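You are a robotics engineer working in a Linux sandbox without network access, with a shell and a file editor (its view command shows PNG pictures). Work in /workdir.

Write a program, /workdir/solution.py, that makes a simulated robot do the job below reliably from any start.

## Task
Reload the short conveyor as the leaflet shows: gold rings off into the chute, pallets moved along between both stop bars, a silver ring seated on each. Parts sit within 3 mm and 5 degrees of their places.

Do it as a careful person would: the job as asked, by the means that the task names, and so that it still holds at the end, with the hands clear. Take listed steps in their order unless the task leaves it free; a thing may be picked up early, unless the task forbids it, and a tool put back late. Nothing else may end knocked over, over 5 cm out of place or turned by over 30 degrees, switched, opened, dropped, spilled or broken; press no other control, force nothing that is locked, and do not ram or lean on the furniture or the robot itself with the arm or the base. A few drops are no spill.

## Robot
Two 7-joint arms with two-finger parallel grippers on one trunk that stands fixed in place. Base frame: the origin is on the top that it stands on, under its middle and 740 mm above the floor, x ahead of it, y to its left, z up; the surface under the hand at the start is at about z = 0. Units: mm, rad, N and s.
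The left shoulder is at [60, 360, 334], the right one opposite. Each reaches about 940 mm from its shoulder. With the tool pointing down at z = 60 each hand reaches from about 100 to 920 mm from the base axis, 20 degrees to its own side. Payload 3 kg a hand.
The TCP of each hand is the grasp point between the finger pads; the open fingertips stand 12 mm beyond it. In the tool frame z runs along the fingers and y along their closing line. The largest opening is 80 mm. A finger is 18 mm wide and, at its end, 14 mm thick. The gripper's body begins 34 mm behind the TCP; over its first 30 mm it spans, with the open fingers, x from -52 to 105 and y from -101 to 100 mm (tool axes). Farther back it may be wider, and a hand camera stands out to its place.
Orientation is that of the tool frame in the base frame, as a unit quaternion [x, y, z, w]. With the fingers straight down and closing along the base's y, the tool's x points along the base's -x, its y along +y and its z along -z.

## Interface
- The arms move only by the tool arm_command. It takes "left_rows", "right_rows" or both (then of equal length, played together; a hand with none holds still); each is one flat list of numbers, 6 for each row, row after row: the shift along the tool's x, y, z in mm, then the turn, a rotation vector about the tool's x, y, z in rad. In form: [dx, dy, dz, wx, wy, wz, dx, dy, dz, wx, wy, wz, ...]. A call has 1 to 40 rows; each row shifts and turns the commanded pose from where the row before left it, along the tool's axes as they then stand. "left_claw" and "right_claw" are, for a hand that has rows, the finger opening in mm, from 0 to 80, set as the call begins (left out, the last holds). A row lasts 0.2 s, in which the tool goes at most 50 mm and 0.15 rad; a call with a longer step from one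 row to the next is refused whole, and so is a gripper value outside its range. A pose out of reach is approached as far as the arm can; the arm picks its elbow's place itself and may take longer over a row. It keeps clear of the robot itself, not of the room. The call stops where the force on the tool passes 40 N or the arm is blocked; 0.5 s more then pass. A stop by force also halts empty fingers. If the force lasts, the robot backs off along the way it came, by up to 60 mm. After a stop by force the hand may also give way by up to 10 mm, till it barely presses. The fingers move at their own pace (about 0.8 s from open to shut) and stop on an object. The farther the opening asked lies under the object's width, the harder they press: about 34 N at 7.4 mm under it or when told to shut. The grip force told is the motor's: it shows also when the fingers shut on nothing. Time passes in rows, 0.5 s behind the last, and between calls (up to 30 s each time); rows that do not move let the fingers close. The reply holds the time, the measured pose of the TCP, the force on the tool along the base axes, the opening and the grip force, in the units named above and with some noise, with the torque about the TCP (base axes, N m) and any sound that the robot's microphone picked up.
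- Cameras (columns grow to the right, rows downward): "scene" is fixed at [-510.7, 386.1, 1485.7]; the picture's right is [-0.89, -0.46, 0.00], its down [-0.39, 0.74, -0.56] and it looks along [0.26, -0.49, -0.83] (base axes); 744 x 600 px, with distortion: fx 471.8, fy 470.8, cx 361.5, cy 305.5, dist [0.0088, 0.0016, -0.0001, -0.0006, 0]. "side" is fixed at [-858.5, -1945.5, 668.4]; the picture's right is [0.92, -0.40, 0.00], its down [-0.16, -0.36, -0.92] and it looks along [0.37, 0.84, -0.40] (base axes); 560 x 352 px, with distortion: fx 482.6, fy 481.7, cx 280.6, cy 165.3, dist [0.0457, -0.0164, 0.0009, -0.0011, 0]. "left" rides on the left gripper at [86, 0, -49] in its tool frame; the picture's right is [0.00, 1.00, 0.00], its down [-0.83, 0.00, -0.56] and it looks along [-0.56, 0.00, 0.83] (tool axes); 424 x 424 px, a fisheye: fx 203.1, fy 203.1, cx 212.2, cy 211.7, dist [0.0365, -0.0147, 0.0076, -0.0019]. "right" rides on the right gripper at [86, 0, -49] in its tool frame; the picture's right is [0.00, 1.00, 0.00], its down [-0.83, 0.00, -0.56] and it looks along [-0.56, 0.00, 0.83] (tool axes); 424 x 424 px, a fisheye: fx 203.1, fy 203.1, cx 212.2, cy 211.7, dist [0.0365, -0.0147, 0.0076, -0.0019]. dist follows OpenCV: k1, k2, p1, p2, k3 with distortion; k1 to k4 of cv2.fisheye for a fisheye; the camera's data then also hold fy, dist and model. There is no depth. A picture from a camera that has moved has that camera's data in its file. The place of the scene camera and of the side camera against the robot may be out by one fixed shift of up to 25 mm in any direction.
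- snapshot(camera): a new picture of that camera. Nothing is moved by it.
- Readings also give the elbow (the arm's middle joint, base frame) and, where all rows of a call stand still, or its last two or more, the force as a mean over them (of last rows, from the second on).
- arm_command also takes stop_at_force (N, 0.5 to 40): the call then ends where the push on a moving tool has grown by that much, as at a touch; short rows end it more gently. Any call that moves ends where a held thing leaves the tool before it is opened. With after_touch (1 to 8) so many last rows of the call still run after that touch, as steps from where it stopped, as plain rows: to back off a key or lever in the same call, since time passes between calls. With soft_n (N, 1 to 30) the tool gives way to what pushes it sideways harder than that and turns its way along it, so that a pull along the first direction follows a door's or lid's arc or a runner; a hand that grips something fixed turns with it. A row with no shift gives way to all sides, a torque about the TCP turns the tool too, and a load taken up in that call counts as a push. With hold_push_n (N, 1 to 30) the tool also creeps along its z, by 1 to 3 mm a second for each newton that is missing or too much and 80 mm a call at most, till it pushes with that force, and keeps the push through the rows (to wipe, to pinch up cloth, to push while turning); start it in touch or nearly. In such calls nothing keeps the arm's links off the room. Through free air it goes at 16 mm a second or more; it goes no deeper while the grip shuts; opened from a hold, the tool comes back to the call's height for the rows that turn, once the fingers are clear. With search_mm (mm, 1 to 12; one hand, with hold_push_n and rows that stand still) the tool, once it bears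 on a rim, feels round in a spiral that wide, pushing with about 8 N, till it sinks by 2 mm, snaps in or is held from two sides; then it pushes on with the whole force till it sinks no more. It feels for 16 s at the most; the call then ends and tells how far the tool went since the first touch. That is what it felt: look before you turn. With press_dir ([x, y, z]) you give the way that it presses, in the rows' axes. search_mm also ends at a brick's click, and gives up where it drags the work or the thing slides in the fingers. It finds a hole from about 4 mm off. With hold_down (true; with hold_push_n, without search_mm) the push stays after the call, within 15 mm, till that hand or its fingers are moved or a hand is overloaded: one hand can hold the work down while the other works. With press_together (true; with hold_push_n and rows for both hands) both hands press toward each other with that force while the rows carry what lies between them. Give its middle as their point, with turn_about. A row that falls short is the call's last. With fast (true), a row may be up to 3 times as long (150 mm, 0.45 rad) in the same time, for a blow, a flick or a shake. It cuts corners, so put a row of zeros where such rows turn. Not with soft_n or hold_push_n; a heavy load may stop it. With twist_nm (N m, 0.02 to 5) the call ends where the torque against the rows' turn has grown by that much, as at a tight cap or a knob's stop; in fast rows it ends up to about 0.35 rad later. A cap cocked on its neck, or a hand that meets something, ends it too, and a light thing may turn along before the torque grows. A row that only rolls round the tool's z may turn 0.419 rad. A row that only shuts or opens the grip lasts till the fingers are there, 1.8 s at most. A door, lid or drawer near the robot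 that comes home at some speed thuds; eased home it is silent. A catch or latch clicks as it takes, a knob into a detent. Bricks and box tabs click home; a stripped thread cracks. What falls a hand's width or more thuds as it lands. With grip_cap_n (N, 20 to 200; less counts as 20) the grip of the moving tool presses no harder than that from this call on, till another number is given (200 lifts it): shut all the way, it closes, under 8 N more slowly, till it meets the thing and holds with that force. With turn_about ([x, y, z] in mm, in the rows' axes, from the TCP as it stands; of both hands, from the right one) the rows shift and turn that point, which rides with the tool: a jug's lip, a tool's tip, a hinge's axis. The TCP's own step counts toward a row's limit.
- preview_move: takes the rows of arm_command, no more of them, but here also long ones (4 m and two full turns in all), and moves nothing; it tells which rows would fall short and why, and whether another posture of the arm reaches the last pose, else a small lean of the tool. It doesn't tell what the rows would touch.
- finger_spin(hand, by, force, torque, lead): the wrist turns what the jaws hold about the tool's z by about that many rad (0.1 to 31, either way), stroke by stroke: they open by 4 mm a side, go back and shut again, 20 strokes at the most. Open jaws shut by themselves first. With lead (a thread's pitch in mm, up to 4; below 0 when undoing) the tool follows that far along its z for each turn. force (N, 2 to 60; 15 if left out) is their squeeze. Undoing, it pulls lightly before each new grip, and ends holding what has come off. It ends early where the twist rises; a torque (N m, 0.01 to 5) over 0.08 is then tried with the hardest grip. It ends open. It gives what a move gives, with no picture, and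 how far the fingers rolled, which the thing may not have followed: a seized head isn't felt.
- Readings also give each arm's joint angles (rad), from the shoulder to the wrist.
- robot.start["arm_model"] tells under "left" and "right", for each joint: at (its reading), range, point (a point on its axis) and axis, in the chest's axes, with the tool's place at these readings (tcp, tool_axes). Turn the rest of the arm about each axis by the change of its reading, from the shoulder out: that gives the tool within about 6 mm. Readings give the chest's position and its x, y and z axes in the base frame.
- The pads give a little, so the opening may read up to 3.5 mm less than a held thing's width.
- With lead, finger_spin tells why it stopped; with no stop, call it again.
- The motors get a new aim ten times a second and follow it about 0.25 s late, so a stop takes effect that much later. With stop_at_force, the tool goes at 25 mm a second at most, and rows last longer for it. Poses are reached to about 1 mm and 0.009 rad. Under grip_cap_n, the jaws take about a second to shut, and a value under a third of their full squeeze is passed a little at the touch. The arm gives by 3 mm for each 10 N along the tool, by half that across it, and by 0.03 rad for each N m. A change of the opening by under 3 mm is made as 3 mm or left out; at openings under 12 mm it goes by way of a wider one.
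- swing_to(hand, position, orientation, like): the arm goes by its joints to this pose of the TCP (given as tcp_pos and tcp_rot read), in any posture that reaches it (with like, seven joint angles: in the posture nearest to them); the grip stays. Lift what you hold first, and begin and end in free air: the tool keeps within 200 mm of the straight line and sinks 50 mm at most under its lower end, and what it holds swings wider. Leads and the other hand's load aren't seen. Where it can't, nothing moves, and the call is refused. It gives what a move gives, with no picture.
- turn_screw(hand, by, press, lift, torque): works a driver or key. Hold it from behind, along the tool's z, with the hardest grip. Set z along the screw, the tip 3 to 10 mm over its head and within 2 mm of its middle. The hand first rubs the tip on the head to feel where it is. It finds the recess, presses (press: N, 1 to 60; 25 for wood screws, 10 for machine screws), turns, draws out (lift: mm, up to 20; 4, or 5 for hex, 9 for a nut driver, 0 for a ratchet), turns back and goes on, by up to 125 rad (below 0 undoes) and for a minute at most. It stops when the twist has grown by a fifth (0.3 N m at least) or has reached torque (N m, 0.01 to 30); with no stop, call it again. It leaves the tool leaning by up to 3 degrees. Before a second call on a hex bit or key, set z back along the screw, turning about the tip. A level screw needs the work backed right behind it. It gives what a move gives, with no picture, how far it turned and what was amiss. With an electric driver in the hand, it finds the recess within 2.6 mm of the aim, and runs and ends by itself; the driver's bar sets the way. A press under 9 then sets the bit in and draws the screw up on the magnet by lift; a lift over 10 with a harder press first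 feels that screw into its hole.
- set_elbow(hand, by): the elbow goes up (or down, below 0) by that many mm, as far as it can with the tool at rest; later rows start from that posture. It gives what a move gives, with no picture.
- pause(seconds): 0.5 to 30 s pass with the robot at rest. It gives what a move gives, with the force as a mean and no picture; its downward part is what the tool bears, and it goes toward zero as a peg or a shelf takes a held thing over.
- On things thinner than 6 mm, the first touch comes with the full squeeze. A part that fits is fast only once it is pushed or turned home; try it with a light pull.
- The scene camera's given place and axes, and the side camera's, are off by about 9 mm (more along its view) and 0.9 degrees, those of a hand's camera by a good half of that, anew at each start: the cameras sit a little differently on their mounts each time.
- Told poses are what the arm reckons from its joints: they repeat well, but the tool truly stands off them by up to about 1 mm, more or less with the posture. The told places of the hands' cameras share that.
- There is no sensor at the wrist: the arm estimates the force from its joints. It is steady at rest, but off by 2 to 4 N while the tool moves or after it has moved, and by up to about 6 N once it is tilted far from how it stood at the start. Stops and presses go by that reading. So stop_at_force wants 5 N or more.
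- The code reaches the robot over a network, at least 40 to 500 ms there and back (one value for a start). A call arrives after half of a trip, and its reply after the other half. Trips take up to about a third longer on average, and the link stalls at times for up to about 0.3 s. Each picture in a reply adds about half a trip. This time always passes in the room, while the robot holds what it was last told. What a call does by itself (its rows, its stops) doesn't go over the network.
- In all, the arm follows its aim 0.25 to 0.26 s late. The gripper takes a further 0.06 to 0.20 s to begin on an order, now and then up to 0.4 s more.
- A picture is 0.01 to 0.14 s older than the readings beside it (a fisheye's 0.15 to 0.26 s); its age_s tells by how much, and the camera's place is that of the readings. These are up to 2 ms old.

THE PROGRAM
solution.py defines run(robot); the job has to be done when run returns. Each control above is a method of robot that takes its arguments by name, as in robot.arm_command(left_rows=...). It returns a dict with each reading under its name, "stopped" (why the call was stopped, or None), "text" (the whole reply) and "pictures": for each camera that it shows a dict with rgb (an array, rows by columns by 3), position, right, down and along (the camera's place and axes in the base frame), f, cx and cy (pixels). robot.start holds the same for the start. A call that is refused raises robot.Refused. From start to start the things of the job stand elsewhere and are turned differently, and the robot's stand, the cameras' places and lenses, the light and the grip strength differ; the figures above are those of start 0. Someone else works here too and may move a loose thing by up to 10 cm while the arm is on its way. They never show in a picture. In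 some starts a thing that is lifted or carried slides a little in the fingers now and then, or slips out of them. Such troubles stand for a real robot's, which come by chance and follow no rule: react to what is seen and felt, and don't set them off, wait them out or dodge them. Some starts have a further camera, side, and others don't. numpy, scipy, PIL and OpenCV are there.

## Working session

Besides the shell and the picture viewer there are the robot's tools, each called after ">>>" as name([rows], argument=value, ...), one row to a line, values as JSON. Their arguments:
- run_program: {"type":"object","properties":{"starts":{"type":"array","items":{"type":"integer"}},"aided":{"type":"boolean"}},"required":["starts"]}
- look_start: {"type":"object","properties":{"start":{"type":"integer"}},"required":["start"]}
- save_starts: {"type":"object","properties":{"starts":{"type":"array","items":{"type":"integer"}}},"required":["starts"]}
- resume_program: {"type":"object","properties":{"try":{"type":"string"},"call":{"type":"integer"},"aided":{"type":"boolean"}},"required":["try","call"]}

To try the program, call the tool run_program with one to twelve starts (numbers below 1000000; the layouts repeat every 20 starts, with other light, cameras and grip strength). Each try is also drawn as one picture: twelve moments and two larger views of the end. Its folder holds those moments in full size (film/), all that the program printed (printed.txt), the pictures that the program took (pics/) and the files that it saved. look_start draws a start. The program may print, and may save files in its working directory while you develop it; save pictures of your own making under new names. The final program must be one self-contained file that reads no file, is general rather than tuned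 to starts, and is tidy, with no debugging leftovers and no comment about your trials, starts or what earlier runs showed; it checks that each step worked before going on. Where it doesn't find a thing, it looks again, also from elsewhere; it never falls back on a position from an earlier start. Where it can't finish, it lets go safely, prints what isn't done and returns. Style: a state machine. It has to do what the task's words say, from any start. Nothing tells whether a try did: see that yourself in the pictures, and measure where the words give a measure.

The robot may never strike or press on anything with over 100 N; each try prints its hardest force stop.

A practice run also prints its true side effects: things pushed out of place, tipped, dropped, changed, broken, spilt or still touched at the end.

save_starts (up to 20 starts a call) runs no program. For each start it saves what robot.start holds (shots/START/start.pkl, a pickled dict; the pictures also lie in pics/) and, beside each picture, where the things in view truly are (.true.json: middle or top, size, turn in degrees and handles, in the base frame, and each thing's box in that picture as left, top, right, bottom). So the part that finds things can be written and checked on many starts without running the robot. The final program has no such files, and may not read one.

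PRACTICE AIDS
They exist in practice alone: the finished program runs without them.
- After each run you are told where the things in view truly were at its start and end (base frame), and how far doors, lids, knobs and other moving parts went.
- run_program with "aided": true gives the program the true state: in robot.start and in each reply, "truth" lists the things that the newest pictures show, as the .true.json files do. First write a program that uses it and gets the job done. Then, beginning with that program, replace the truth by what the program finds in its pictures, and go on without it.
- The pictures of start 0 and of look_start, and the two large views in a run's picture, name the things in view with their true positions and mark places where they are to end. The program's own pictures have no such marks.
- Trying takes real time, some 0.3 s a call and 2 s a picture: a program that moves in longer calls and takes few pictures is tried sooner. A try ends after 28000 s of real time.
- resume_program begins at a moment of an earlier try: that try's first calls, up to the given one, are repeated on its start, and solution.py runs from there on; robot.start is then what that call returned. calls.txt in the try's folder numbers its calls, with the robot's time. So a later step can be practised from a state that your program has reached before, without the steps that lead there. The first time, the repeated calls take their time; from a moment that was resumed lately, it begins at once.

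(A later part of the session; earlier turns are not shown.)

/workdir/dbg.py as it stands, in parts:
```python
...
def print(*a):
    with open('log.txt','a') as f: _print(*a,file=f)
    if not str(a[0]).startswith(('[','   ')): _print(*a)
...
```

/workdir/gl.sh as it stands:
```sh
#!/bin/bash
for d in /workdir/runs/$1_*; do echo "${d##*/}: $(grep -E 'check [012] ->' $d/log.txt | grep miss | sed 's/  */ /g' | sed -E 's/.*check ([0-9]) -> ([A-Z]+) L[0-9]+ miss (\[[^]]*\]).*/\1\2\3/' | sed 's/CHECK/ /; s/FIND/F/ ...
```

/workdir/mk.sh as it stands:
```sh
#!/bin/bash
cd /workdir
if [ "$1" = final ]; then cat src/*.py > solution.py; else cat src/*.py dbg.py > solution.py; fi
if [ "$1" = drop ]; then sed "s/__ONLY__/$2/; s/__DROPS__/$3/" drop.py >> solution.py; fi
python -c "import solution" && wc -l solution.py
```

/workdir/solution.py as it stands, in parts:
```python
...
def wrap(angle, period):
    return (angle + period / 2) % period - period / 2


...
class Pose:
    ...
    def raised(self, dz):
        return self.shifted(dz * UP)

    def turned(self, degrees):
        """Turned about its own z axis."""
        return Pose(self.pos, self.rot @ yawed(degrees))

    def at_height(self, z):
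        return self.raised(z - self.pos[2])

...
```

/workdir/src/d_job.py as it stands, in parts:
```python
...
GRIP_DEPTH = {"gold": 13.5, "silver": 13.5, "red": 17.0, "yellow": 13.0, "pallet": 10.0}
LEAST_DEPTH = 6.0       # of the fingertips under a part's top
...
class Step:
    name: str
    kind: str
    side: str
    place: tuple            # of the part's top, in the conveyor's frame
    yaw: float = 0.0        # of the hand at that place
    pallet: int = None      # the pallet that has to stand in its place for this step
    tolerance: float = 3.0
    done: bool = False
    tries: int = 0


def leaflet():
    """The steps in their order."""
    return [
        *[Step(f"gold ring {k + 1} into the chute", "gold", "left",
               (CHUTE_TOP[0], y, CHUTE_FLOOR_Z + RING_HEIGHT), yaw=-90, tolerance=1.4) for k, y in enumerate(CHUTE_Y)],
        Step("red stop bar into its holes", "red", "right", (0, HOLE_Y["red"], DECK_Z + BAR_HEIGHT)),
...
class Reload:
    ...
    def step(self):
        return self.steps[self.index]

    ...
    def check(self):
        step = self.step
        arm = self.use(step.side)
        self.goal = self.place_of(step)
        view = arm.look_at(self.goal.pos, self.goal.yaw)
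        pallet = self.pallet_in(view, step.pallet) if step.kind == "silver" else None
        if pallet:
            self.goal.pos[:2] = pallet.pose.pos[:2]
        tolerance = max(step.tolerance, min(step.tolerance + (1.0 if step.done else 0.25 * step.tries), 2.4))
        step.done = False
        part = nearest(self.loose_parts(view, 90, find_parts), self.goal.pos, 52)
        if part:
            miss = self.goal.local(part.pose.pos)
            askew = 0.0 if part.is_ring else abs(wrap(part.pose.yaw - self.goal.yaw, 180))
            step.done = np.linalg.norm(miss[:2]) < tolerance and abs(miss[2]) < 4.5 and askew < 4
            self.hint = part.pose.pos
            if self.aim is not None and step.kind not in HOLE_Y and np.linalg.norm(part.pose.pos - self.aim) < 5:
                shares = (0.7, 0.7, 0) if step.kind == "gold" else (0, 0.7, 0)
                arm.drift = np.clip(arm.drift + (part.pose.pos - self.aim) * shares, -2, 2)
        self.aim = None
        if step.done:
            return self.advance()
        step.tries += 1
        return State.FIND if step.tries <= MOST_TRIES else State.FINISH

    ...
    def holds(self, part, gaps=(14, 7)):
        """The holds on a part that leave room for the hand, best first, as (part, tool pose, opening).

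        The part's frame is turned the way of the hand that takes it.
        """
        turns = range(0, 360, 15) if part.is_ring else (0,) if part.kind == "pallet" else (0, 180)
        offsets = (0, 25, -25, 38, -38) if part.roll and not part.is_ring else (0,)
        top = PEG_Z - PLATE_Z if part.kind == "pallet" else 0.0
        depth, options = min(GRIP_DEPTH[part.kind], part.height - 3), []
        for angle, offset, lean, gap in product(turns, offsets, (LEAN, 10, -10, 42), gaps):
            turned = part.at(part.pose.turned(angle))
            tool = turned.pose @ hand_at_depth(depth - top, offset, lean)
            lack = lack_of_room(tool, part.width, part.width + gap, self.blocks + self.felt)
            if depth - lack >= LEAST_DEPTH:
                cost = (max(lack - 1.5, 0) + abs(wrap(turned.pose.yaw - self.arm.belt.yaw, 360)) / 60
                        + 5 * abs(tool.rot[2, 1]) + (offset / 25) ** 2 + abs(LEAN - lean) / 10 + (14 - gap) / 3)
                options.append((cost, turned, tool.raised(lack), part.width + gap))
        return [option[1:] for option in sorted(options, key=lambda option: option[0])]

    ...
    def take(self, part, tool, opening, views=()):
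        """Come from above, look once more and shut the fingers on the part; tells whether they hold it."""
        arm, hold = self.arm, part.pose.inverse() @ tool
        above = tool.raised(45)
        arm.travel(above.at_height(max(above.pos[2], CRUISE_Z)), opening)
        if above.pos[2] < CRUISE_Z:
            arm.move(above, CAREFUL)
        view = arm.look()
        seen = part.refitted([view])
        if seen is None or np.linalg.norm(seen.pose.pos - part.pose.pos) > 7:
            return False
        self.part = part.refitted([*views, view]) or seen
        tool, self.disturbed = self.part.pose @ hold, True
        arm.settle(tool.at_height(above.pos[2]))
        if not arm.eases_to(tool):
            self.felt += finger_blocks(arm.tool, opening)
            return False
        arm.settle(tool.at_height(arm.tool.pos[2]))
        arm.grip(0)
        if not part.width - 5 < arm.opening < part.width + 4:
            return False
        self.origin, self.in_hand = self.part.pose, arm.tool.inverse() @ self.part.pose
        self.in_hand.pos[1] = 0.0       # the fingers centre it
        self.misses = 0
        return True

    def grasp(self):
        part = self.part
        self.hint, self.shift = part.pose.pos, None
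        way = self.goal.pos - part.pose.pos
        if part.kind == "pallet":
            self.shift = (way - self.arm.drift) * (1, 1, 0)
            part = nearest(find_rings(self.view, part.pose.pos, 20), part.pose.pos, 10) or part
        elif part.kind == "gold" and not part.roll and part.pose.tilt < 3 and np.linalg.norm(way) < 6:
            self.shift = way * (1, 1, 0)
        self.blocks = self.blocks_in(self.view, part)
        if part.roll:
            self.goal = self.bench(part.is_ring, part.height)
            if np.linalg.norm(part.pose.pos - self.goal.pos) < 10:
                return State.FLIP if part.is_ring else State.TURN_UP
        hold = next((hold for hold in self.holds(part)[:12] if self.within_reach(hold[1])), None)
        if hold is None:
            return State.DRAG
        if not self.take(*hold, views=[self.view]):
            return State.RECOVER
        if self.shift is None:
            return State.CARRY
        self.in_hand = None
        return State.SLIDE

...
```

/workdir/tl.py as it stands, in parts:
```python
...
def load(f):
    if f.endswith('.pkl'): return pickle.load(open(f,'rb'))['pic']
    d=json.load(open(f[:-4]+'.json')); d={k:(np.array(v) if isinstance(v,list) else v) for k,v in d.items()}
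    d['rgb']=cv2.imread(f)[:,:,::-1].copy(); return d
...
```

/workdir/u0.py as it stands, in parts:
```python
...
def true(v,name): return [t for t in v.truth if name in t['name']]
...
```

```bash
cd /workdir; cat > w3.py <<'E'
import glob,re,json,numpy as np
np.set_printoptions(precision=2,suppress=True,linewidth=200)
XY={}
for n in range(20):
    for f in glob.glob(f'shots/{n}/pics/*.true.json'):
        for t in json.load(open(f))['things']:
            if t['name']=='red stop bar': XY[n]=np.array(t['centre'][:2])-(160,58)
def vec(s): return np.array(s.split(),float)
C=[];D=[]
for f in sorted(glob.glob('runs/0[123]*/log.txt')):
    n=int(re.search(r'start(\d+)',f)[1]); L=open(f).read()
    m=re.search(r'find_chute.*? \[([^\]]*)\] (\S+)',L)
    b=re.search(r'left \[[^\]]*\] \[([^\]]*)\] (\S+) right \[[^\]]*\] \[([^\]]*)\] (\S+)',L)
    if not(m and b) or n%20 not in XY: continue
    X=XY[n%20]
    c=vec(m[1])[:2]-X; l=vec(b[1])[:2]-X; r=vec(b[3])[:2]-X
    E=[vec(e)[:2] for e in re.findall(r'check [012] -> \w+ L\d+ miss \[[^\]]*\] tilt \S+ ERR \[([^\]]*)\]',L)]
    E=[e for e in E if np.abs(e).max()<5]
    print(f[5:-8],n%20,'chute',c,'left',l,'right',r,'yaw',m[2],b[2],b[4],'ERR',np.mean(E,0) if E else '')
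    if np.abs(c).max()<4: C.append(np.r_[c,l,r,n%20]); 
    if E and np.abs(c).max()<4: D.append(np.r_[np.mean(E,0)-c,np.mean(E,0)-l])
C=np.array(C);print(C.mean(0),C.std(0)); print('c-l',(C[:,:2]-C[:,2:4]).mean(0),(C[:,:2]-C[:,2:4]).std(0))
D=np.array(D);print(len(D),D.mean(0),D.std(0))
E
python w3.py
```

```text
010_start0 0 chute [-1.  -0.2] left [-0.6  0.2] right [-0.6 -0.6] yaw 0.02 0.01 0.02 ERR [-0.8  -0.11]
010_start1 1 chute [-0.8 -0.2] left [-0.8  0.3] right [-0.5 -0.6] yaw 0.01 -0.00 0.00 ERR [-0.62  0.39]
010_start2 2 chute [ 0.1 -0.8] left [ 0.3 -0.2] right [-0.5  0.6] yaw 0.02 0.02 0.02 ERR [ 0.38 -0.7 ]
010_start4 4 chute [-0.8 -1.1] left [-0.5 -0.5] right [ 0.2 -0.5] yaw 0.04 0.06 0.06 ERR [-0.84 -1.17]
010_start5 5 chute [0.  0.6] left [0.1 1.2] right [-0.9  0.5] yaw 0.02 0.01 0.00 ERR [-0.18  0.66]
010_start9 9 chute [0.5 0.4] left [1. 1.] right [-1.2  0.3] yaw -0.03 -0.03 -0.03 ERR [0.73 0.87]
011_start3 3 chute [ 0.1 -0.6] left [ 0.1 -0.5] right [-0.1  0.6] yaw 0.00 -0.00 0.00 ERR 
011_start6 6 chute [-0.6  0.6] left [0.1 0.8] right [-0.6  0.1] yaw 0.01 0.04 0.04 ERR 
012_start1 1 chute [-0.9 -0.2] left [-0.7  0.3] right [-0.7 -0.3] yaw -0.05 -0.06 -0.05 ERR 
012_start10 10 chute [-1.3  1.4] left [-0.4  2.2] right [-1.2  0.2] yaw -0.05 -0.07 -0.08 ERR 
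012_start12 12 chute [0.4 0.1] left [-0.1  0.6] right [-0.3  0.5] yaw -0.11 -0.13 -0.13 ERR 
012_start3 3 chute [ 0.1 -0.6] left [ 0.2 -0.4] right [-0.5  0.3] yaw 0.06 0.06 0.07 ERR 
012_start6 6 chute [-0.5  0.8] left [0.  0.6] right [-0.9 -0.1] yaw 0.08 0.12 0.12 ERR 
012_start7 7 chute [-1.4  0.9] left [-1.3  1.3] right [-0.8 -0.6] yaw -0.07 -0.07 -0.06 ERR 
013_start0 0 chute [-0.8  0. ] left [-0.7  0.2] right [-0.4 -0.9] yaw -0.03 -0.02 -0.03 ERR [-0.99  0.41]
013_start4 4 chute [-0.9 -1.2] left [-0.5 -0.5] right [ 0.1 -0.5] yaw 0.02 0.03 0.04 ERR [-0.67 -1.08]
013_start5 5 chute [-0.2  0.8] left [-0.1  1.1] right [-1.1  0.6] yaw 0.01 -0.01 -0.01 ERR [0.02 0.82]
013_start9 9 chute [0.4 0.4] left [1.1 0.9] right [-1.   0.4] yaw -0.03 -0.03 -0.03 ERR [0.54 0.69]
014_start1 1 chute [-0.7  0. ] left [-0.6  0.3] right [-0.4 -0.5] yaw 0.01 0.00 0.01 ERR [ 0.2  -0.57]
014_start10 10 chute [-1.4  1.6] left [-0.5  2.1] right [-1.2  0.4] yaw -0.02 -0.03 -0.03 ERR 
014_start3 3 chute [ 0.5 -0.6] left [ 0.2 -0.5] right [-0.2  0.4] yaw 0.02 0.01 0.01 ERR [0.3  0.65]
014_start7 7 chute [-1.6  0.6] left [-0.9  1.3] right [-0.9 -0.4] yaw -0.05 -0.06 -0.06 ERR 
016_start10 10 chute [-1.1  1.7] left [-0.5  2.1] right [-1.2  0.1] yaw 0.02 -0.00 -0.00 ERR 
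016_start7 7 chute [-1.4  1. ] left [-1.3  1.2] right [-0.8 -0.4] yaw -0.07 -0.07 -0.07 ERR [-0.9  -0.35]
017_start10 10 chute [-1.2  1.5] left [-0.4  2. ] right [-0.9  0.1] yaw 0.01 -0.01 -0.00 ERR 
017_start12 12 chute [0.7 0.3] left [0.1 0.8] right [-0.4  0.4] yaw -0.04 -0.06 -0.06 ERR [-0.35  0.6 ]
017_start2 2 chute [ 0.2 -0.5] left [ 0.1 -0.2] right [-0.3  0.4] yaw 0.07 0.06 0.06 ERR [0.15 0.45]
017_start6 6 chute [-0.3  0.6] left [-0.1  0.9] right [-0.9  0.2] yaw 0.06 0.10 0.11 ERR [-0.2  -0.15]
018_start11 11 chute [ 0.1 -1. ] left [-0.2 -0.6] right [0.3 0.6] yaw 0.09 0.07 0.08 ERR [ 0.28 -0.52]
018_start13 13 chute [-0.4  0.4] left [-0.4  0.6] right [-0.7  0.3] yaw -0.00 -0.01 0.00 ERR 
018_start14 14 chute [-0.7  0. ] left [-0.1  0.7] right [-1.9 -0.7] yaw 0.07 0.06 0.07 ERR [-0.37  0.33]
018_start8 8 chute [-1.  0.] left [-1.3  0.8] right [-0.7 -0.7] yaw -0.03 -0.05 -0.05 ERR [-0.95  0.42]
023_start26 6 chute [-0.7 -1.4] left [-0.7 -0.6] right [ 0.4 -0.7] yaw -0.01 0.01 0.01 ERR [-1.04 -0.91]
023_start33 13 chute [-1.2  0.8] left [-0.5  1.3] right [-1.  -0.3] yaw 0.00 0.00 -0.01 ERR [-0.66  1.04]
023_start34 14 chute [-1.   0.2] left [-0.5  0.6] right [-0.6 -1.1] yaw 0.02 0.01 0.01 ERR [-0.5   0.69]
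023_start8 8 chute [-1.2  0.4] left [-1.4  0.7] right [-0.5 -0.8] yaw -0.02 -0.04 -0.04 ERR [-1.07  0.87]
026_start101 1 chute [-0.7 -0.7] left [-0.1 -0.7] right [ 0.3 -1. ] yaw -0.04 0.01 -0.00 ERR 
026_start102 2 chute [-1.4 -0.2] left [-1.2  0.3] right [-0.2 -0.5] yaw -0.03 -0.04 -0.05 ERR 
026_start107 7 chute [0.4 0.3] left [0.6 0.5] right [0.1 1.4] yaw -0.03 -0.05 -0.06 ERR 
026_start110 10 chute [-0.7  1. ] left [-0.3  0.7] right [-0.9 -0.4] yaw 0.01 0.00 -0.00 ERR 
026_start115 15 chute [ 0.2 -0.8] left [ 0.7 -0.7] right [-0.6  0.1] yaw 0.02 0.01 0.02 ERR 
026_start117 17 chute [-0.2  0.7] left [0.3 1.2] right [-1.1  0.4] yaw 0.02 -0.00 -0.01 ERR 
026_start118 18 chute [-0.2 -1.3] left [-0.4 -0.6] right [ 0.5 -0.6] yaw -0.00 -0.03 -0.02 ERR 
026_start119 19 chute [-1.8  0.1] left [-1.7  1.1] right [-0.9 -0.1] yaw 0.02 0.00 0.01 ERR 
027_start200 0 chute [-0.6  0.3] left [-0.9  0.8] right [-1.6 -0.4] yaw 0.05 0.04 0.05 ERR 
027_start203 3 chute [0.2 0.7] left [0.2 1.2] right [-0.4  0.6] yaw 0.05 0.04 0.04 ERR 
027_start204 4 chute [ 1.1 -0.6] left [1.3 0.1] right [-0.4  0.6] yaw -0.02 0.01 0.02 ERR 
027_start205 5 chute [ 0.7 -0.3] left [ 0.9 -0.3] right [-0.2  0.4] yaw 0.05 0.05 0.06 ERR 
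027_start206 6 chute [-1.5  0. ] left [-1.4  0.4] right [-0.8 -0.7] yaw 0.04 0.03 0.04 ERR 
027_start208 8 chute [0.3 0.1] left [0.3 0.4] right [-1.   0.6] yaw 0.02 0.01 0.02 ERR 
027_start209 9 chute [-0.7 -1.1] left [-1.  -0.6] right [-0.4 -1.3] yaw -0.02 -0.04 -0.03 ERR 
027_start211 11 chute [-0.5  0.2] left [-0.5  0.6] right [-0.9  0.3] yaw 0.01 0.00 0.01 ERR 
027_start212 12 chute [-1.6 -0.1] left [-1.3  0.2] right [-1.3 -0.9] yaw -0.03 -0.04 -0.04 ERR 
027_start213 13 chute [-0.3  0.8] left [0. 1.] right [-1.6  0.6] yaw 0.04 0.04 0.05 ERR 
027_start214 14 chute [-0.1 -1. ] left [-0.2 -0.2] right [-0.3  0.3] yaw 0.00 -0.01 -0.01 ERR 
027_start216 16 chute [-0.9  0.1] left [-0.4  0.4] right [-0.6 -0.7] yaw -0.04 -0.05 -0.05 ERR 
028_start107 7 chute [0.5 0.3] left [0.5 0.7] right [0.2 1.4] yaw 0.01 -0.02 -0.01 ERR 
028_start204 4 chute [ 1.2 -0.3] left [ 1.2 -0.1] right [-0.2  0.8] yaw -0.04 -0.02 -0.02 ERR 
028_start208 8 chute [ 0.5 -0.3] left [0.4 0.4] right [-0.7  0.5] yaw 0.00 -0.01 -0.01 ERR 
028_start212 12 chute [-1.3 -0.3] left [-1.4  0.3] right [-1.2 -1. ] yaw -0.02 -0.04 -0.04 ERR 
028_start301 1 chute [-0.8 -0.6] left [-0.9  0.1] right [-0.1  0.4] yaw 0.02 0.00 0.01 ERR 
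028_start302 2 chute [-1.   0.3] left [-0.5  0.9] right [-1.  0.] yaw 0.03 0.01 0.01 ERR 
029_start110 10 chute [-0.2  0.8] left [-0.3  0.7] right [-1.  -0.4] yaw -0.00 -0.00 -0.01 ERR 
029_start204 4 chute [ 1.2 -0.5] left [1.4 0. ] right [-0.3  0.7] yaw -0.03 -0.02 -0.02 ERR 
029_start307 7 chute [-0.9 -0.1] left [-0.3  0.2] right [0.4 0. ] yaw 0.00 0.01 0.01 ERR 
029_start310 10 chute [-0.6  1.1] left [0.1 0.7] right [-0.9 -0.3] yaw -0.02 -0.04 -0.04 ERR 
029_start315 15 chute [-0.4 -1.1] left [-0.2 -0.6] right [ 0.4 -0.5] yaw -0.03 -0.05 -0.04 ERR 
029_start317 17 chute [0.2 0.6] left [-0.3  1. ] right [-0.8  0.3] yaw -0.09 -0.11 -0.12 ERR 
029_start318 18 chute [ 0.4 -0.6] left [0.6 0.1] right [0.3 0.8] yaw -0.02 -0.01 -0.00 ERR 
029_start319 19 chute [ 0.8 -0.2] left [0.7 0.5] right [-0.6  0.7] yaw 0.01 -0.01 -0.02 ERR 
030_start400 0 chute [ 0.3 -0.6] left [0.2 0. ] right [-0.1  0.5] yaw -0.10 -0.11 -0.11 ERR 
030_start403 3 chute [0.4 0.2] left [0.1 0.6] right [-1.8 -0.3] yaw -0.01 -0.02 -0.00 ERR 
030_start405 5 chute [-0.3  0. ] left [0.5 0.3] right [-0.2  0.5] yaw -0.02 0.01 0.01 ERR 
030_start406 6 chute [-1.9  0.2] left [-1.5  0.8] right [-0.3 -0.8] yaw -0.03 -0.05 -0.06 ERR 
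030_start409 9 chute [-0.1 -1.2] left [-0.1 -0.5] right [ 0.7 -0.5] yaw -0.13 -0.13 -0.13 ERR 
030_start411 11 chute [-0.6 -0.1] left [-0.9  0.4] right [-1.3 -0.7] yaw -0.02 -0.01 -0.01 ERR 
030_start413 13 chute [ 0.2 -1.1] left [ 0.2 -1.3] right [ 0.4 -0.3] yaw 0.08 0.07 0.08 ERR 
030_start414 14 chute [-0.8  1.4] left [-0.8  2. ] right [-1.6  0.7] yaw 0.04 0.02 0.02 ERR 
031_start110 10 chute [-0.3  0.4] left [-0.3  0.7] right [-1.  -0.2] yaw 0.01 -0.00 -0.00 ERR 
031_start310 10 chute [-0.3  0.8] left [0.1 1. ] right [-0.7 -0.1] yaw -0.02 -0.04 -0.04 ERR 
031_start414 14 chute [-1.1  1.3] left [-0.9  1.9] right [-1.7  0.6] yaw 0.02 0.01 0.00 ERR 
031_start501 1 chute [0.4 1.2] left [0.7 1.1] right [-1.2  0. ] yaw 0.05 0.03 0.03 ERR 
031_start502 2 chute [-1.1 -0.2] left [-0.6 -0.3] right [-0.1 -1. ] yaw 0.11 0.11 0.11 ERR 
031_start508 8 chute [-0.9  0. ] left [-1.1  0.4] right [-0.6 -0.7] yaw 0.01 -0.00 0.00 ERR 
031_start512 12 chute [-0.5 -0.1] left [-0.7  0.7] right [-0.7  1.2] yaw -0.00 -0.02 -0.02 ERR 
031_start516 16 chute [0.6 0.3] left [0.6 0.9] right [-0.4  0.7] yaw 0.02 0.00 0.01 ERR 
032_start110 10 chute [-0.5  0.8] left [-0.1  0.6] right [-1.  -0.5] yaw -0.02 -0.03 -0.04 ERR 
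032_start414 14 chute [-1.3  1.1] left [-0.8  1.8] right [-1.4  0.7] yaw -0.05 -0.07 -0.07 ERR 
[-0.41  0.1  -0.24  0.5  -0.61 -0.01  8.23] [0.72 0.73 0.68 0.73 0.56 0.61 5.11]
c-l [-0.17 -0.4 ] [0.34 0.28]
23 [ 0.12  0.21 -0.02 -0.25] [0.37 0.53 0.33 0.54]
```

```bash
cd /workdir; n=$(cat src/*.py dbg.py | wc -l); tail -n +$((n+1)) solution.py | tee hack_gold.py
python - <<'E'
p='src/d_job.py'; s=open(p).read()
s=s.replace('''    done: bool = False
    tries: int = 0

''','''    done: bool = False
    tries: int = 0

    @property
    def allowed_miss(self):
        """The tolerance, eased with each try and when a done step is checked again."""
        return max(self.tolerance, min(self.tolerance + 0.25 * self.tries, 2.4), 2.0 if self.done else 0.0)

''',1)
s=s.replace('''        tolerance = max(step.tolerance, min(step.tolerance + (1.0 if step.done else 0.25 * step.tries), 2.4))
        step.done = False
''','''        tolerance, step.done = step.allowed_miss, False
''',1)
s=s.replace('''        depth, options = min(GRIP_DEPTH[part.kind], part.height - 3), []
''','''        depth, options = min(GRIP_DEPTH[part.kind], part.height - 3), []
        best_yaw = self.arm.belt.yaw if self.shift is None else self.goal.yaw
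''',1)
s=s.replace("abs(wrap(turned.pose.yaw - self.arm.belt.yaw, 360)) / 60","abs(wrap(turned.pose.yaw - best_yaw, 360)) / 60",1)
open(p,'w').write(s)
E
./mk.sh; cat hack_gold.py >> solution.py; python -c "import solution"; awk 'length>120' src/*.py
```

```text
_init=Reload.__init__
def _init2(self,robot):
    _init(self,robot); self.steps=self.steps[:3]
Reload.__init__=_init2
_seat=Reload.seat
_offs=[(0,-3.0,0),(1.8,-2.5,0),(-1.8,-4,0)]
def _seat2(self):
    self.arm.drift=-np.array(_offs[self.index],float); return _seat(self)
Reload.seat=_seat2
1547 solution.py
```

>>> run_program(starts=[414,110,502,400])

```text
start 414: the program ran to its end; ended at 352 s after 298 calls; force stops 0; side effects: none; picture: runs/033_start414/film.png
truly, at the start (base frame, mm): gold hub ring middle [258.0, 75.0, 98.0], turned 180.0 degrees; small pallet middle [258.0, 75.0, 71.0], turned -90.0 degrees; silver hub ring middle [424.0, -120.0, 15.0], turned 179.0 degrees; gold hub ring middle [258.0, 185.0, 98.0], turned 180.0 degrees; small pallet middle [258.0, 185.0, 71.0], turned -90.0 degrees; silver hub ring middle [422.0, -210.0, 15.0], turned 179.0 degrees; gold hub ring middle [258.0, 295.0, 98.0], turned 180.0 degrees; small pallet middle [258.0, 295.0, 71.0], turned -90.0 degrees; silver hub ring middle [420.0, -300.0, 15.0], turned 179.0 degrees; red stop bar middle [418.0, 18.0, 24.0], turned -90.0 degrees; yellow stop bar middle [418.0, -38.0, 24.0], turned -90.0 degrees; conveyor leaflet middle [591.0, -13.0, 133.0], turned -90.0 degrees; blank tray middle [422.0, -210.0, 6.0], turned -91.0 degrees
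truly, at the end (base frame, mm): gold hub ring middle [382.0, 177.0, 61.0], turned 91.0 degrees; small pallet middle [258.0, 76.0, 71.0], turned -90.0 degrees; silver hub ring middle [424.0, -120.0, 15.0], turned 179.0 degrees; gold hub ring middle [382.0, 238.0, 61.0], turned 90.0 degrees; small pallet middle [258.0, 186.0, 71.0], turned -90.0 degrees; silver hub ring middle [422.0, -210.0, 15.0], turned 179.0 degrees; gold hub ring middle [383.0, 299.0, 61.0], turned 90.0 degrees; small pallet middle [258.0, 296.0, 71.0], turned -90.0 degrees; silver hub ring middle [420.0, -300.0, 15.0], turned 179.0 degrees; red stop bar middle [418.0, 18.0, 24.0], turned -90.0 degrees; yellow stop bar middle [418.0, -38.0, 24.0], turned -90.0 degrees; accordion spring middle [312.0, -519.0, 15.0], turned -90.0 degrees; accordion spring middle [268.0, -519.0, 15.0], turned -90.0 degrees; accordion spring middle [312.0, -563.0, 15.0], turned -90.0 degrees; accordion spring middle [268.0, -563.0, 15.0], turned -90.0 degrees; accordion spring middle [224.0, -519.0, 15.0], turned -90.0 degrees
The conveyor is reloaded.

start 110: the program ran to its end; ended at 414 s after 362 calls; force stops 1, the hardest at 40 N; side effects: none; picture: runs/033_start110/film.png
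truly, at the start (base frame, mm): gold hub ring middle [308.0, 175.0, 98.0], turned 180.0 degrees; small pallet middle [308.0, 175.0, 71.0], turned -90.0 degrees; silver hub ring middle [469.0, -128.0, 15.0], turned -180.0 degrees; gold hub ring middle [308.0, 285.0, 98.0], turned 180.0 degrees; small pallet middle [308.0, 285.0, 71.0], turned -90.0 degrees; silver hub ring middle [470.0, -218.0, 15.0], turned -180.0 degrees; gold hub ring middle [308.0, 395.0, 98.0], turned 180.0 degrees; small pallet middle [308.0, 395.0, 71.0], turned -90.0 degrees; silver hub ring middle [470.0, -308.0, 15.0], turned -180.0 degrees; red stop bar middle [468.0, 118.0, 24.0], turned -90.0 degrees; yellow stop bar middle [468.0, 62.0, 24.0], turned -90.0 degrees; conveyor leaflet middle [642.0, 60.0, 133.0], turned -90.0 degrees; blank tray middle [470.0, -218.0, 6.0], turned -90.0 degrees
truly, at the end (base frame, mm): gold hub ring middle [432.0, 276.0, 61.0], turned 90.0 degrees; small pallet middle [308.0, 175.0, 71.0], turned -90.0 degrees; silver hub ring middle [469.0, -128.0, 15.0], turned -180.0 degrees; gold hub ring middle [433.0, 337.0, 61.0], turned 90.0 degrees; small pallet middle [308.0, 285.0, 71.0], turned -90.0 degrees; silver hub ring middle [470.0, -218.0, 15.0], turned -180.0 degrees; gold hub ring middle [432.0, 398.0, 61.0], turned 90.0 degrees; small pallet middle [308.0, 395.0, 71.0], turned -90.0 degrees; silver hub ring middle [470.0, -308.0, 15.0], turned -180.0 degrees; red stop bar middle [468.0, 118.0, 24.0], turned -90.0 degrees; yellow stop bar middle [468.0, 62.0, 24.0], turned -90.0 degrees; accordion spring middle [362.0, -419.0, 15.0], turned -90.0 degrees; accordion spring middle [362.0, -463.0, 15.0], turned -90.0 degrees; accordion spring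 middle [318.0, -419.0, 15.0], turned -90.0 degrees; accordion spring middle [318.0, -463.0, 15.0], turned -90.0 degrees; clutch roller middle [362.0, -507.0, 15.0], turned -180.0 degrees
The conveyor is reloaded.

start 502: the program ran to its end; ended at 1003 s after 810 calls; force stops 0; side effects: none; picture: runs/033_start502/film.png
truly, at the start (base frame, mm): gold hub ring middle [258.0, 125.0, 98.0], turned 180.0 degrees; small pallet middle [258.0, 125.0, 71.0], turned -90.0 degrees; silver hub ring middle [414.0, -197.0, 15.0], turned -177.0 degrees; gold hub ring middle [258.0, 235.0, 98.0], turned 180.0 degrees; small pallet middle [258.0, 235.0, 71.0], turned -90.0 degrees; silver hub ring middle [419.0, -287.0, 15.0], turned -177.0 degrees; gold hub ring middle [258.0, 345.0, 98.0], turned 180.0 degrees; small pallet middle [258.0, 345.0, 71.0], turned -90.0 degrees; silver hub ring middle [423.0, -376.0, 15.0], turned -177.0 degrees; red stop bar middle [418.0, 68.0, 24.0], turned -90.0 degrees; yellow stop bar middle [418.0, 12.0, 24.0], turned -90.0 degrees; conveyor leaflet middle [598.0, -5.0, 133.0], turned -91.0 degrees; blank tray middle [419.0, -287.0, 6.0], turned -87.0 degrees
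truly, at the end (base frame, mm): gold hub ring middle [380.0, 219.0, 61.0], turned 93.0 degrees; small pallet middle [258.0, 124.0, 71.0], turned -90.0 degrees; silver hub ring middle [414.0, -197.0, 15.0], turned -177.0 degrees; gold hub ring middle [382.0, 288.0, 61.0], turned 90.0 degrees; small pallet middle [257.0, 233.0, 71.0], turned -90.0 degrees; silver hub ring middle [419.0, -287.0, 15.0], turned -177.0 degrees; gold hub ring middle [382.0, 349.0, 61.0], turned 90.0 degrees; small pallet middle [258.0, 344.0, 71.0], turned -90.0 degrees; silver hub ring middle [423.0, -376.0, 15.0], turned -177.0 degrees; red stop bar middle [418.0, 68.0, 24.0], turned -90.0 degrees; yellow stop bar middle [418.0, 12.0, 24.0], turned -90.0 degrees; accordion spring middle [312.0, -469.0, 15.0], turned -90.0 degrees; accordion spring middle [312.0, -513.0, 15.0], turned -90.0 degrees; accordion spring middle [268.0, -469.0, 15.0], turned -90.0 degrees; blank tray middle [419.0, -287.0, 6.0], turned -87.0 degrees; accordion spring middle [268.0, -513.0, 15.0], turned -90.0 degrees
Not done: gold ring 3 into the chute

start 400: the program ran to its end; ended at 384 s after 287 calls; force stops 0; side effects: none; picture: runs/033_start400/film.png
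truly, at the start (base frame, mm): gold hub ring middle [308.0, 175.0, 98.0], turned 180.0 degrees; small pallet middle [308.0, 175.0, 71.0], turned -90.0 degrees; silver hub ring middle [474.0, -139.0, 15.0], turned 178.0 degrees; gold hub ring middle [308.0, 285.0, 98.0], turned 180.0 degrees; small pallet middle [308.0, 285.0, 71.0], turned -90.0 degrees; silver hub ring middle [471.0, -229.0, 15.0], turned 178.0 degrees; gold hub ring middle [310.0, 399.0, 98.0], turned 180.0 degrees; small pallet middle [310.0, 399.0, 71.0], turned -90.0 degrees; silver hub ring middle [469.0, -319.0, 15.0], turned 178.0 degrees; red stop bar middle [468.0, 118.0, 24.0], turned -90.0 degrees; yellow stop bar middle [468.0, 62.0, 24.0], turned -90.0 degrees; conveyor leaflet middle [648.0, 45.0, 133.0], turned -91.0 degrees; blank tray middle [471.0, -229.0, 6.0], turned -92.0 degrees
truly, at the end (base frame, mm): gold hub ring middle [433.0, 277.0, 61.0], turned 90.0 degrees; small pallet middle [308.0, 174.0, 71.0], turned -90.0 degrees; silver hub ring middle [474.0, -139.0, 15.0], turned 178.0 degrees; gold hub ring middle [434.0, 337.0, 61.0], turned 90.0 degrees; small pallet middle [308.0, 285.0, 71.0], turned -90.0 degrees; silver hub ring middle [471.0, -229.0, 15.0], turned 178.0 degrees; gold hub ring middle [433.0, 398.0, 61.0], turned 89.0 degrees; small pallet middle [310.0, 399.0, 71.0], turned -90.0 degrees; silver hub ring middle [469.0, -319.0, 15.0], turned 178.0 degrees; red stop bar middle [468.0, 118.0, 24.0], turned -90.0 degrees; yellow stop bar middle [468.0, 62.0, 24.0], turned -90.0 degrees; accordion spring middle [362.0, -419.0, 15.0], turned -90.0 degrees; accordion spring middle [362.0, -463.0, 15.0], turned -90.0 degrees; accordion spring middle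 [318.0, -419.0, 15.0], turned -90.0 degrees; accordion spring middle [318.0, -463.0, 15.0], turned -90.0 degrees; clutch roller middle [362.0, -507.0, 15.0], turned -180.0 degrees
The conveyor is reloaded.
```

```bash
cd /workdir; ./gl.sh 033; cat runs/033_start502/log.txt | head -150
```

```text
033_start110: 0F[ 3.6 0.1 -2. ] 0 [ 0.3 -0.5 -0.7] 1F[ 4.4 1.3 -1.1] 1F[ 4.8 1.3 -0.9] 1F[ 4.6 4. -0.7] 1 [-0.2 -0.4 -1. ] 2F[ 5.2 -2.5 -0.4] 2 [ 1.1 -1. -1. ] 0 [ 0.3 -0.6 -1.2] 1 [-0.3 -0.1 -0.5] 2FINISH[ 0.6 -0.8 -0.6]  leftstops 1
033_start400: 0F[ 3.6 0.5 -0.6] 0 [-0.5 0.1 -0.4] 1F[ 2.2 2.6 -1.3] 1 [-0.5 1.2 -0.2] 2F[ 3.5 -0.6 -0.3] 2 [ 0. 0.9 -0.5] 0 [-0.3 0.3 -0.3] 1 [-0.3 1.2 -0.2] 2FINISH[-0.4 0.9 -0.3]  leftstops 0
033_start414: 0F[ 1.8 -0. 0. ] 0 [-1.4 -0.2 0.2] 1F[ 1.2 1.3 -0. ] 1 [-0.9 -0.7 0.4] 2F[ 2.7 -1.6 0.4] 2 [-0.5 -0.6 0.7] 0 [-1.6 0. 0.1] 1 [-0.8 -0.9 0.4] 2FINISH[-0.5 -0.7 0.6]  leftstops 0
033_start502: 0F[ 5. -0.6 -0.1] 0 [-1.4 -1.2 0.2] 1F[ 4.2 1.4 -0.5] 1 [-1.3 -1.1 0.5] 2F[ 5.9 -3.4 0.1] 2F[ 7. -2.6 0.4] 2F[ 5.6 -2.5 -0.2] 2F[ 6.4 -2.5 -0.3] 2F[ 6.6 -2.2 0.4] 2F[ 6.3 -3. 0.2] 2F[ 6.2 -2. 0.1] 2F[ 4.4 -2.9 0.4] 2F[ 6.3 -2.6 0.4] 2F[ 6. -2.6 0.3] 2F[ 7.1 -2.8 0.6] 2F[ 6.5 -3.1 0.8] 2F[ 6.2 -2.8 0.2] 2F[ 5.7 -2.6 0.3] 2FINISH[ 7.2 -2. 0.7]  leftstops 0
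[0] survey 0 -> CALIBRATE L1 
[9] calibrate 0 -> FIND_CHUTE L14 left [2.6 1.3 2.8] [257.4   9.5  -0.3] 0.10 right [1.7 0.9 4.2] [258.1   9.1  -0.6] 0.11
[60] find_chute 0 -> CHECK L15 [256.7   9.4  -0.4] 0.11
[65] check 0 -> FIND L16 
[67] find 0 -> GRASP L20 gold [  0.3 334.4 108.5] tilt 0 yaw -0 roll 0 
[82] grasp 0 -> CARRY L21 gold [ -0.2 334.3 108.5] tilt 0 yaw -0 roll 0  tcp-top [0.3 0.1 1.9] w 56.5
[93] carry 0 -> SEAT L21 
      held moved [0.  0.  2.3] tilt 0.3 over goal [ 0.6 -2.5 35.6]  w 56.5
[98] seat 0 -> CHECK L22 
[111] check 0 -> FIND L23 miss [ 5.  -0.6 -0.1] tilt 0.0 
[113] find 0 -> GRASP L27 gold [124.2 332.1  71.5] tilt 0 yaw -0 roll 0 
[129] grasp 0 -> SLIDE L28 gold [124.  332.4  70.9] tilt 0 yaw -90 roll 0  tcp-top [0.1 0.2 6.1] w 56.5
[146] slide 0 -> CHECK L28 
[151] check 0 -> CHECK L29 miss [-1.4 -1.2  0.2] tilt 0.0 
[154] check 1 -> FIND L30 
[156] find 1 -> GRASP L34 gold [  0.3 224.4 108.5] tilt 0 yaw 0 roll 0 
[171] grasp 1 -> CARRY L35 gold [ -0.3 224.3 107.8] tilt 0 yaw 0 roll 0  tcp-top [-0.3 -0.5  1. ] w 56.5
[185] carry 1 -> SEAT L35 
      held moved [0.  0.  1.9] tilt 0.2 over goal [ 2.8 -2.2 36.3]  w 56.5
      feel 8 left [-0.5  0.5  1.7] F [-0.7, 2.7, -3.3] 
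[190] seat 1 -> CHECK L36 
[201] check 1 -> FIND L37 miss [ 4.2  1.4 -0.5] tilt 0.0 
[203] find 1 -> GRASP L41 gold [126.3 272.   71.4] tilt 0 yaw -0 roll 0 
[218] grasp 1 -> SLIDE L42 gold [126.2 272.3  71.1] tilt 0 yaw -90 roll 0  tcp-top [0.3 0.2 5.9] w 56.5
[236] slide 1 -> CHECK L42 
[241] check 1 -> CHECK L43 miss [-1.3 -1.1  0.5] tilt 0.0 
[243] check 2 -> FIND L44 
[246] find 2 -> GRASP L48 gold [ -0.1 114.7 107.7] tilt 0 yaw -0 roll 0 
      feel 12 left [-0.2 -0.8 -1.3] F [-1.7, 2.0, -0.4] 
[260] grasp 2 -> CARRY L49 gold [ -0.3 114.5 107.8] tilt 0 yaw -0 roll 0  tcp-top [ 0.2  0.  -0.1] w 56.5
[275] carry 2 -> SEAT L49 
      held moved [0.  0.  2.2] tilt 0.1 over goal [-1.5 -4.3 36.4]  w 56.5
[280] seat 2 -> CHECK L50 
[290] check 2 -> FIND L51 miss [ 5.9 -3.4  0.1] tilt 0.0 
[293] find 2 -> GRASP L55 gold [121.5 209.9  71.7] tilt 0 yaw -0 roll 0 
[309] grasp 2 -> CARRY L56 gold [121.6 209.5  70.1] tilt 0 yaw 45 roll 0  tcp-top [-0.5  0.4  5.5] w 57.3
[322] carry 2 -> SEAT L56 
      held moved [0.  0.  3.6] tilt 0.2 over goal [-1.3 -3.9 37.4]  w 57.3
[329] seat 2 -> CHECK L57 
[340] check 2 -> FIND L58 miss [ 7.  -2.6  0.4] tilt 0.0 
[343] find 2 -> GRASP L62 gold [122.3 208.5  71.4] tilt 0 yaw -0 roll 0 
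[358] grasp 2 -> CARRY L63 gold [122.3 208.2  70.7] tilt 0 yaw 45 roll 0  tcp-top [ 0.2 -0.1  5.5] w 57.8
[371] carry 2 -> SEAT L63 
      held moved [0.  0.  2.3] tilt 0.1 over goal [-2.3 -3.6 36.8]  w 57.8
[378] seat 2 -> CHECK L64 
[390] check 2 -> FIND L65 miss [ 5.6 -2.5 -0.2] tilt 0.0 
[393] find 2 -> GRASP L69 gold [122.5 210.2  71.3] tilt 0 yaw 0 roll 0 
[408] grasp 2 -> CARRY L70 gold [122.4 209.8  70.5] tilt 0 yaw 45 roll 0  tcp-top [-0.4 -0.   5.9] w 57.5
[423] carry 2 -> SEAT L70 
      held moved [0.  0.  2.9] tilt 0.2 over goal [-2.1 -4.  37.4]  w 57.5
[430] seat 2 -> CHECK L71 
[443] check 2 -> FIND L72 miss [ 6.4 -2.5 -0.3] tilt 0.0 
[445] find 2 -> GRASP L76 gold [122.7 209.2  71.4] tilt 0 yaw 0 roll 0 
[460] grasp 2 -> CARRY L77 gold [122.6 209.   70.8] tilt 0 yaw 45 roll 0  tcp-top [-0.2  0.6  6.4] w 56.5
[474] carry 2 -> SEAT L77 
      held moved [0.  0.  2.7] tilt 0.1 over goal [-1.9 -3.6 37.1]  w 56.5
[482] seat 2 -> CHECK L78 
[494] check 2 -> FIND L79 miss [ 6.6 -2.2  0.4] tilt 0.0 
[497] find 2 -> GRASP L83 gold [122.7 208.9  71.6] tilt 0 yaw -0 roll 0 
[512] grasp 2 -> CARRY L84 gold [122.7 208.6  70.6] tilt 0 yaw 45 roll 0  tcp-top [-0.4  0.   5.7] w 57.1
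[526] carry 2 -> SEAT L84 
      held moved [0. 0. 3.] tilt 0.3 over goal [-1.  -4.1 37.2]  w 57.1
[533] seat 2 -> CHECK L85 
[543] check 2 -> FIND L86 miss [ 6.3 -3.   0.2] tilt 0.0 
[546] find 2 -> GRASP L90 gold [121.9 209.2  71.4] tilt 0 yaw -0 roll 0 
[560] grasp 2 -> CARRY L91 gold [121.8 209.   70.5] tilt 0 yaw 45 roll 0  tcp-top [0.  0.4 5.2] w 57.8
[572] carry 2 -> SEAT L91 
      held moved [0.  0.  2.5] tilt 0.3 over goal [-1.7 -3.9 36.8]  w 57.8
[578] seat 2 -> CHECK L92 
[590] check 2 -> FIND L93 miss [ 6.2 -2.   0.1] tilt 0.0 
[593] find 2 -> GRASP L97 gold [122.9 209.6  71.3] tilt 0 yaw 0 roll 0 
[608] grasp 2 -> CARRY L98 gold [122.7 209.6  69.7] tilt 0 yaw -45 roll 0  tcp-top [-0.   0.3  5.6] w 56.9
[621] carry 2 -> SEAT L98 
      held moved [0. 0. 3.] tilt 0.2 over goal [-1.9 -3.8 37.5]  w 56.9
[626] seat 2 -> CHECK L99 
[636] check 2 -> FIND L100 miss [ 4.4 -2.9  0.4] tilt 0.0 
[638] find 2 -> GRASP L104 gold [122.  210.9  71. ] tilt 0 yaw -0 roll 0 
[654] grasp 2 -> CARRY L105 gold [122.2 210.7  70.9] tilt 0 yaw 45 roll 0  tcp-top [0.  0.8 6.3] w 57.8
[671] carry 2 -> SEAT L105 
      held moved [0.  0.  2.3] tilt 0.2 over goal [-0.8 -3.5 37.3]  w 57.8
[678] seat 2 -> CHECK L106 
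[688] check 2 -> FIND L107 miss [ 6.3 -2.6  0.4] tilt 0.0 
[690] find 2 -> GRASP L111 gold [122.2 209.3  71.2] tilt 0 yaw 0 roll 0 
[705] grasp 2 -> CARRY L112 gold [122.2 209.1  70.5] tilt 0 yaw 45 roll 0  tcp-top [-0.7  0.3  5.2] w 57.8
[719] carry 2 -> SEAT L112 
      held moved [0. 0. 3.] tilt 0.3 over goal [-1.4 -4.2 37.7]  w 57.8
[726] seat 2 -> CHECK L113 
[738] check 2 -> FIND L114 miss [ 6.  -2.6  0.3] tilt 0.0 
[741] find 2 -> GRASP L118 gold [122.3 209.3  71.3] tilt 0 yaw -0 roll 0 
[756] grasp 2 -> CARRY L119 gold [122.2 209.1  70.5] tilt 0 yaw 45 roll 0  tcp-top [-0.4  0.3  5.4] w 56.9
[770] carry 2 -> SEAT L119 
      held moved [0.  0.  2.9] tilt 0.1 over goal [-1.7 -3.6 37.4]  w 56.7
[777] seat 2 -> CHECK L120 
[790] check 2 -> FIND L121 miss [ 7.1 -2.8  0.6] tilt 0.0 
[792] find 2 -> GRASP L125 gold [122.2 208.2  71.4] tilt 0 yaw -0 roll 0 
[807] grasp 2 -> CARRY L126 gold [122.3 207.9  70.7] tilt 0 yaw 45 roll 0  tcp-top [0.1 0.1 5.7] w 56.9
[823] carry 2 -> SEAT L126 
      held moved [0.  0.  2.6] tilt 0.2 over goal [-1.2 -3.8 36.9]  w 56.9
[830] seat 2 -> CHECK L127 
[843] check 2 -> FIND L128 miss [ 6.5 -3.1  0.8] tilt 0.0 
[846] find 2 -> GRASP L132 gold [121.8 209.2  71.3] tilt 0 yaw -0 roll 0 
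[861] grasp 2 -> CARRY L133 gold [121.9 209.   70.2] tilt 0 yaw 45 roll 0  tcp-top [ 0.  -0.4  5.6] w 57.8
[877] carry 2 -> SEAT L133 
      held moved [0.  0.  3.2] tilt 0.4 over goal [-1.5 -3.6 37.9]  w 57.8
[884] seat 2 -> CHECK L134 
[894] check 2 -> FIND L135 miss [ 6.2 -2.8  0.2] tilt 0.0 
[897] find 2 -> GRASP L139 gold [122.3 209.4  71.3] tilt 0 yaw 0 roll 0 
[912] grasp 2 -> CARRY L140 gold [122.3 209.1  70.4] tilt 0 yaw 45 roll 0  tcp-top [0.  0.4 5.4] w 57.8
[928] carry 2 -> SEAT L140 
      held moved [0.  0.  2.6] tilt 0.1 over goal [-2.7 -3.1 36.4]  w 57.8
[934] seat 2 -> CHECK L141 
[946] check 2 -> FIND L142 miss [ 5.7 -2.6  0.3] tilt 0.0 
[948] find 2 -> GRASP L146 gold [122.1 209.9  71.3] tilt 0 yaw -0 roll 0 
[964] grasp 2 -> CARRY L147 gold [122.1 209.6  70.9] tilt 0 yaw 45 roll 0  tcp-top [-0.4  0.1  6.2] w 56.9
[977] carry 2 -> SEAT L147 
      held moved [0.  0.  2.5] tilt 0.2 over goal [-1.8 -3.3 36. ]  w 56.9
[984] seat 2 -> CHECK L148 
[994] check 2 -> FINISH L149 miss [ 7.2 -2.   0.7] tilt 0.0 
[996] finish 2 -> END L149 
Not done: gold ring 3 into the chute
```

```bash
cd /workdir; cat runs/033_start110/log.txt | head -150
```

```text
[0] survey 0 -> CALIBRATE L1 
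[13] calibrate 0 -> FIND_CHUTE L14 left [6.3 2.3 2.6] [307.7  60.7  -0.5] -0.05 right [ 3.   1.  -2.3] [307.3  59.8  -0.4] -0.06
[63] find_chute 0 -> CHECK L15 [307.5  60.8  -0.5] -0.05
[68] check 0 -> FIND L16 
[70] find 0 -> GRASP L20 gold [ -0.8 334.8 108.3] tilt 0 yaw 1 roll 0 
[84] grasp 0 -> CARRY L21 gold [ -1.2 334.8 107.9] tilt 0 yaw 1 roll 0  tcp-top [ 0.4 -0.2  1.7] w 56.5
[94] carry 0 -> SEAT L21 
      held moved [0.  0.  1.6] tilt 0.2 over goal [-0.4 -2.3 35.5]  w 56.5
[99] seat 0 -> CHECK L22 
[111] check 0 -> FIND L23 miss [ 3.6  0.1 -2. ] tilt 0.0 
[114] find 0 -> GRASP L27 gold [124.7 334.6  71.3] tilt 0 yaw 0 roll 0 
[128] grasp 0 -> SLIDE L28 gold [124.7 334.6  70.2] tilt 0 yaw -90 roll 0  tcp-top [-0.1 -0.7  6.1] w 56.5
[144] slide 0 -> CHECK L28 
[148] check 0 -> CHECK L29 miss [ 0.3 -0.5 -0.7] tilt 0.0 
[151] check 1 -> FIND L30 
[153] find 1 -> GRASP L34 gold [ -0.5 224.6 107.8] tilt 0 yaw 0 roll 0 
[167] grasp 1 -> CARRY L35 gold [ -1.  224.8 107.7] tilt 0 yaw 0 roll 0  tcp-top [0.4 0.1 1.1] w 56.5
[179] carry 1 -> SEAT L35 
      held moved [ 0.   0.  -5.7] tilt 0.2 over goal [ 1.9 -2.3 29.2]  w 56.5
      feel 8 left [ 0.2 -1.   2.2] F [-1.7, 0.1, 2.2] 
[184] seat 1 -> CHECK L36 
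[195] check 1 -> FIND L37 miss [ 4.4  1.3 -1.1] tilt 0.0 
[197] find 1 -> GRASP L41 gold [125.6 273.1  71.3] tilt 0 yaw 0 roll 0 
[213] grasp 1 -> RECOVER L42 gold [125.6 272.9  69.9] tilt 0 yaw -90 roll 0  tcp-top [-0.2  0.   5.6] w 69.8
[229] recover 1 -> CHECK L42 
[237] check 1 -> FIND L43 miss [ 4.8  1.3 -0.9] tilt 0.0 
[242] find 1 -> GRASP L47 gold [125.7 273.   71.3] tilt 0 yaw -0 roll 0 
      STOPPED t=270.9 stopped in row 1 (left hand): the force on the tool passed its limit at 40 N (the readings are from after the stop); the commanded pose is now the measured one | ['left_claw'] rows 2 w 68.4
[256] grasp 1 -> RECOVER L48 gold [125.8 273.1  70.6] tilt 0 yaw -90 roll 0  tcp-top [1.5 0.2 5. ] w 68.4
[271] recover 1 -> CHECK L48 
[277] check 1 -> FIND L49 miss [ 4.6  4.  -0.7] tilt 0.0 
[282] find 1 -> GRASP L53 gold [128.2 273.1  71.2] tilt 0 yaw -0 roll 0 
[296] grasp 1 -> SLIDE L54 gold [128.3 273.2  70.5] tilt 0 yaw -90 roll 0  tcp-top [ 0.5 -0.   5.6] w 56.5
[309] slide 1 -> CHECK L54 
[313] check 1 -> CHECK L55 miss [-0.2 -0.4 -1. ] tilt 0.0 
[316] check 2 -> FIND L56 
[319] find 2 -> GRASP L60 gold [ -0.3 114.7 107.8] tilt 0 yaw -0 roll 0 
[334] grasp 2 -> CARRY L61 gold [ -0.7 114.7 108.2] tilt 0 yaw -0 roll 0  tcp-top [ 0.1 -0.1  1.3] w 56.5
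[345] carry 2 -> SEAT L61 
      held moved [0.  0.  1.3] tilt 0.3 over goal [-1.3 -4.1 35.7]  w 56.5
[350] seat 2 -> CHECK L62 
[361] check 2 -> FIND L63 miss [ 5.2 -2.5 -0.4] tilt 0.0 
[363] find 2 -> GRASP L67 gold [121.9 211.8  71.3] tilt 0 yaw -0 roll 0 
[378] grasp 2 -> SLIDE L68 gold [121.8 211.9  71.2] tilt 0 yaw -90 roll 0  tcp-top [ 0.1 -0.4  5.8] w 56.5
[393] slide 2 -> CHECK L68 
[399] check 2 -> CHECK L69 miss [ 1.1 -1.  -1. ] tilt 0.0 
[401] check 0 -> CHECK L70 miss [ 0.3 -0.6 -1.2] tilt 0.0 
[404] check 1 -> CHECK L71 miss [-0.3 -0.1 -0.5] tilt 0.0 
[406] check 2 -> FINISH L72 miss [ 0.6 -0.8 -0.6] tilt 0.0 
[409] finish 0 -> END L72 
The conveyor is reloaded.
```

```bash
cd /workdir; python - <<'E'
p='src/d_job.py'; s=open(p).read()
def rep(a,b):
    global s
    assert s.count(a)==1,a
    s=s.replace(a,b)
rep('''        depth, options = min(GRIP_DEPTH[part.kind], part.height - 3), []
        best_yaw = self.arm.belt.yaw if self.shift is None else self.goal.yaw
''','''        depth, best_yaw, options = min(GRIP_DEPTH[part.kind], part.height - 3), self.arm.belt.yaw, []
        if part.kind == "gold" and self.shift is not None:      # across the chute, well over its walls
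            depth, best_yaw = LEAST_DEPTH + 2, self.goal.yaw
''')
rep('''        above = tool.raised(45)
''','''        above, lowest = tool.raised(45), tool.pos[2] - 0.5
''')
rep('''        tool, self.disturbed = self.part.pose @ hold, True
''','''        tool, self.disturbed = self.part.pose @ hold, True
        tool = tool.at_height(max(tool.pos[2], lowest))
''')
rep('''        elif part.kind == "gold" and not part.roll and part.pose.tilt < 3 and np.linalg.norm(way) < 6:
''','''        elif part.kind == "gold" and not part.roll and part.pose.tilt < 3 and np.all(np.abs(way) < (8, 20, 4)):
''')
open(p,'w').write(s)
E
./mk.sh; cat hack_gold.py >> solution.py; python -c "import solution"; awk 'length>120' src/*.py
```

```text
1549 solution.py
```

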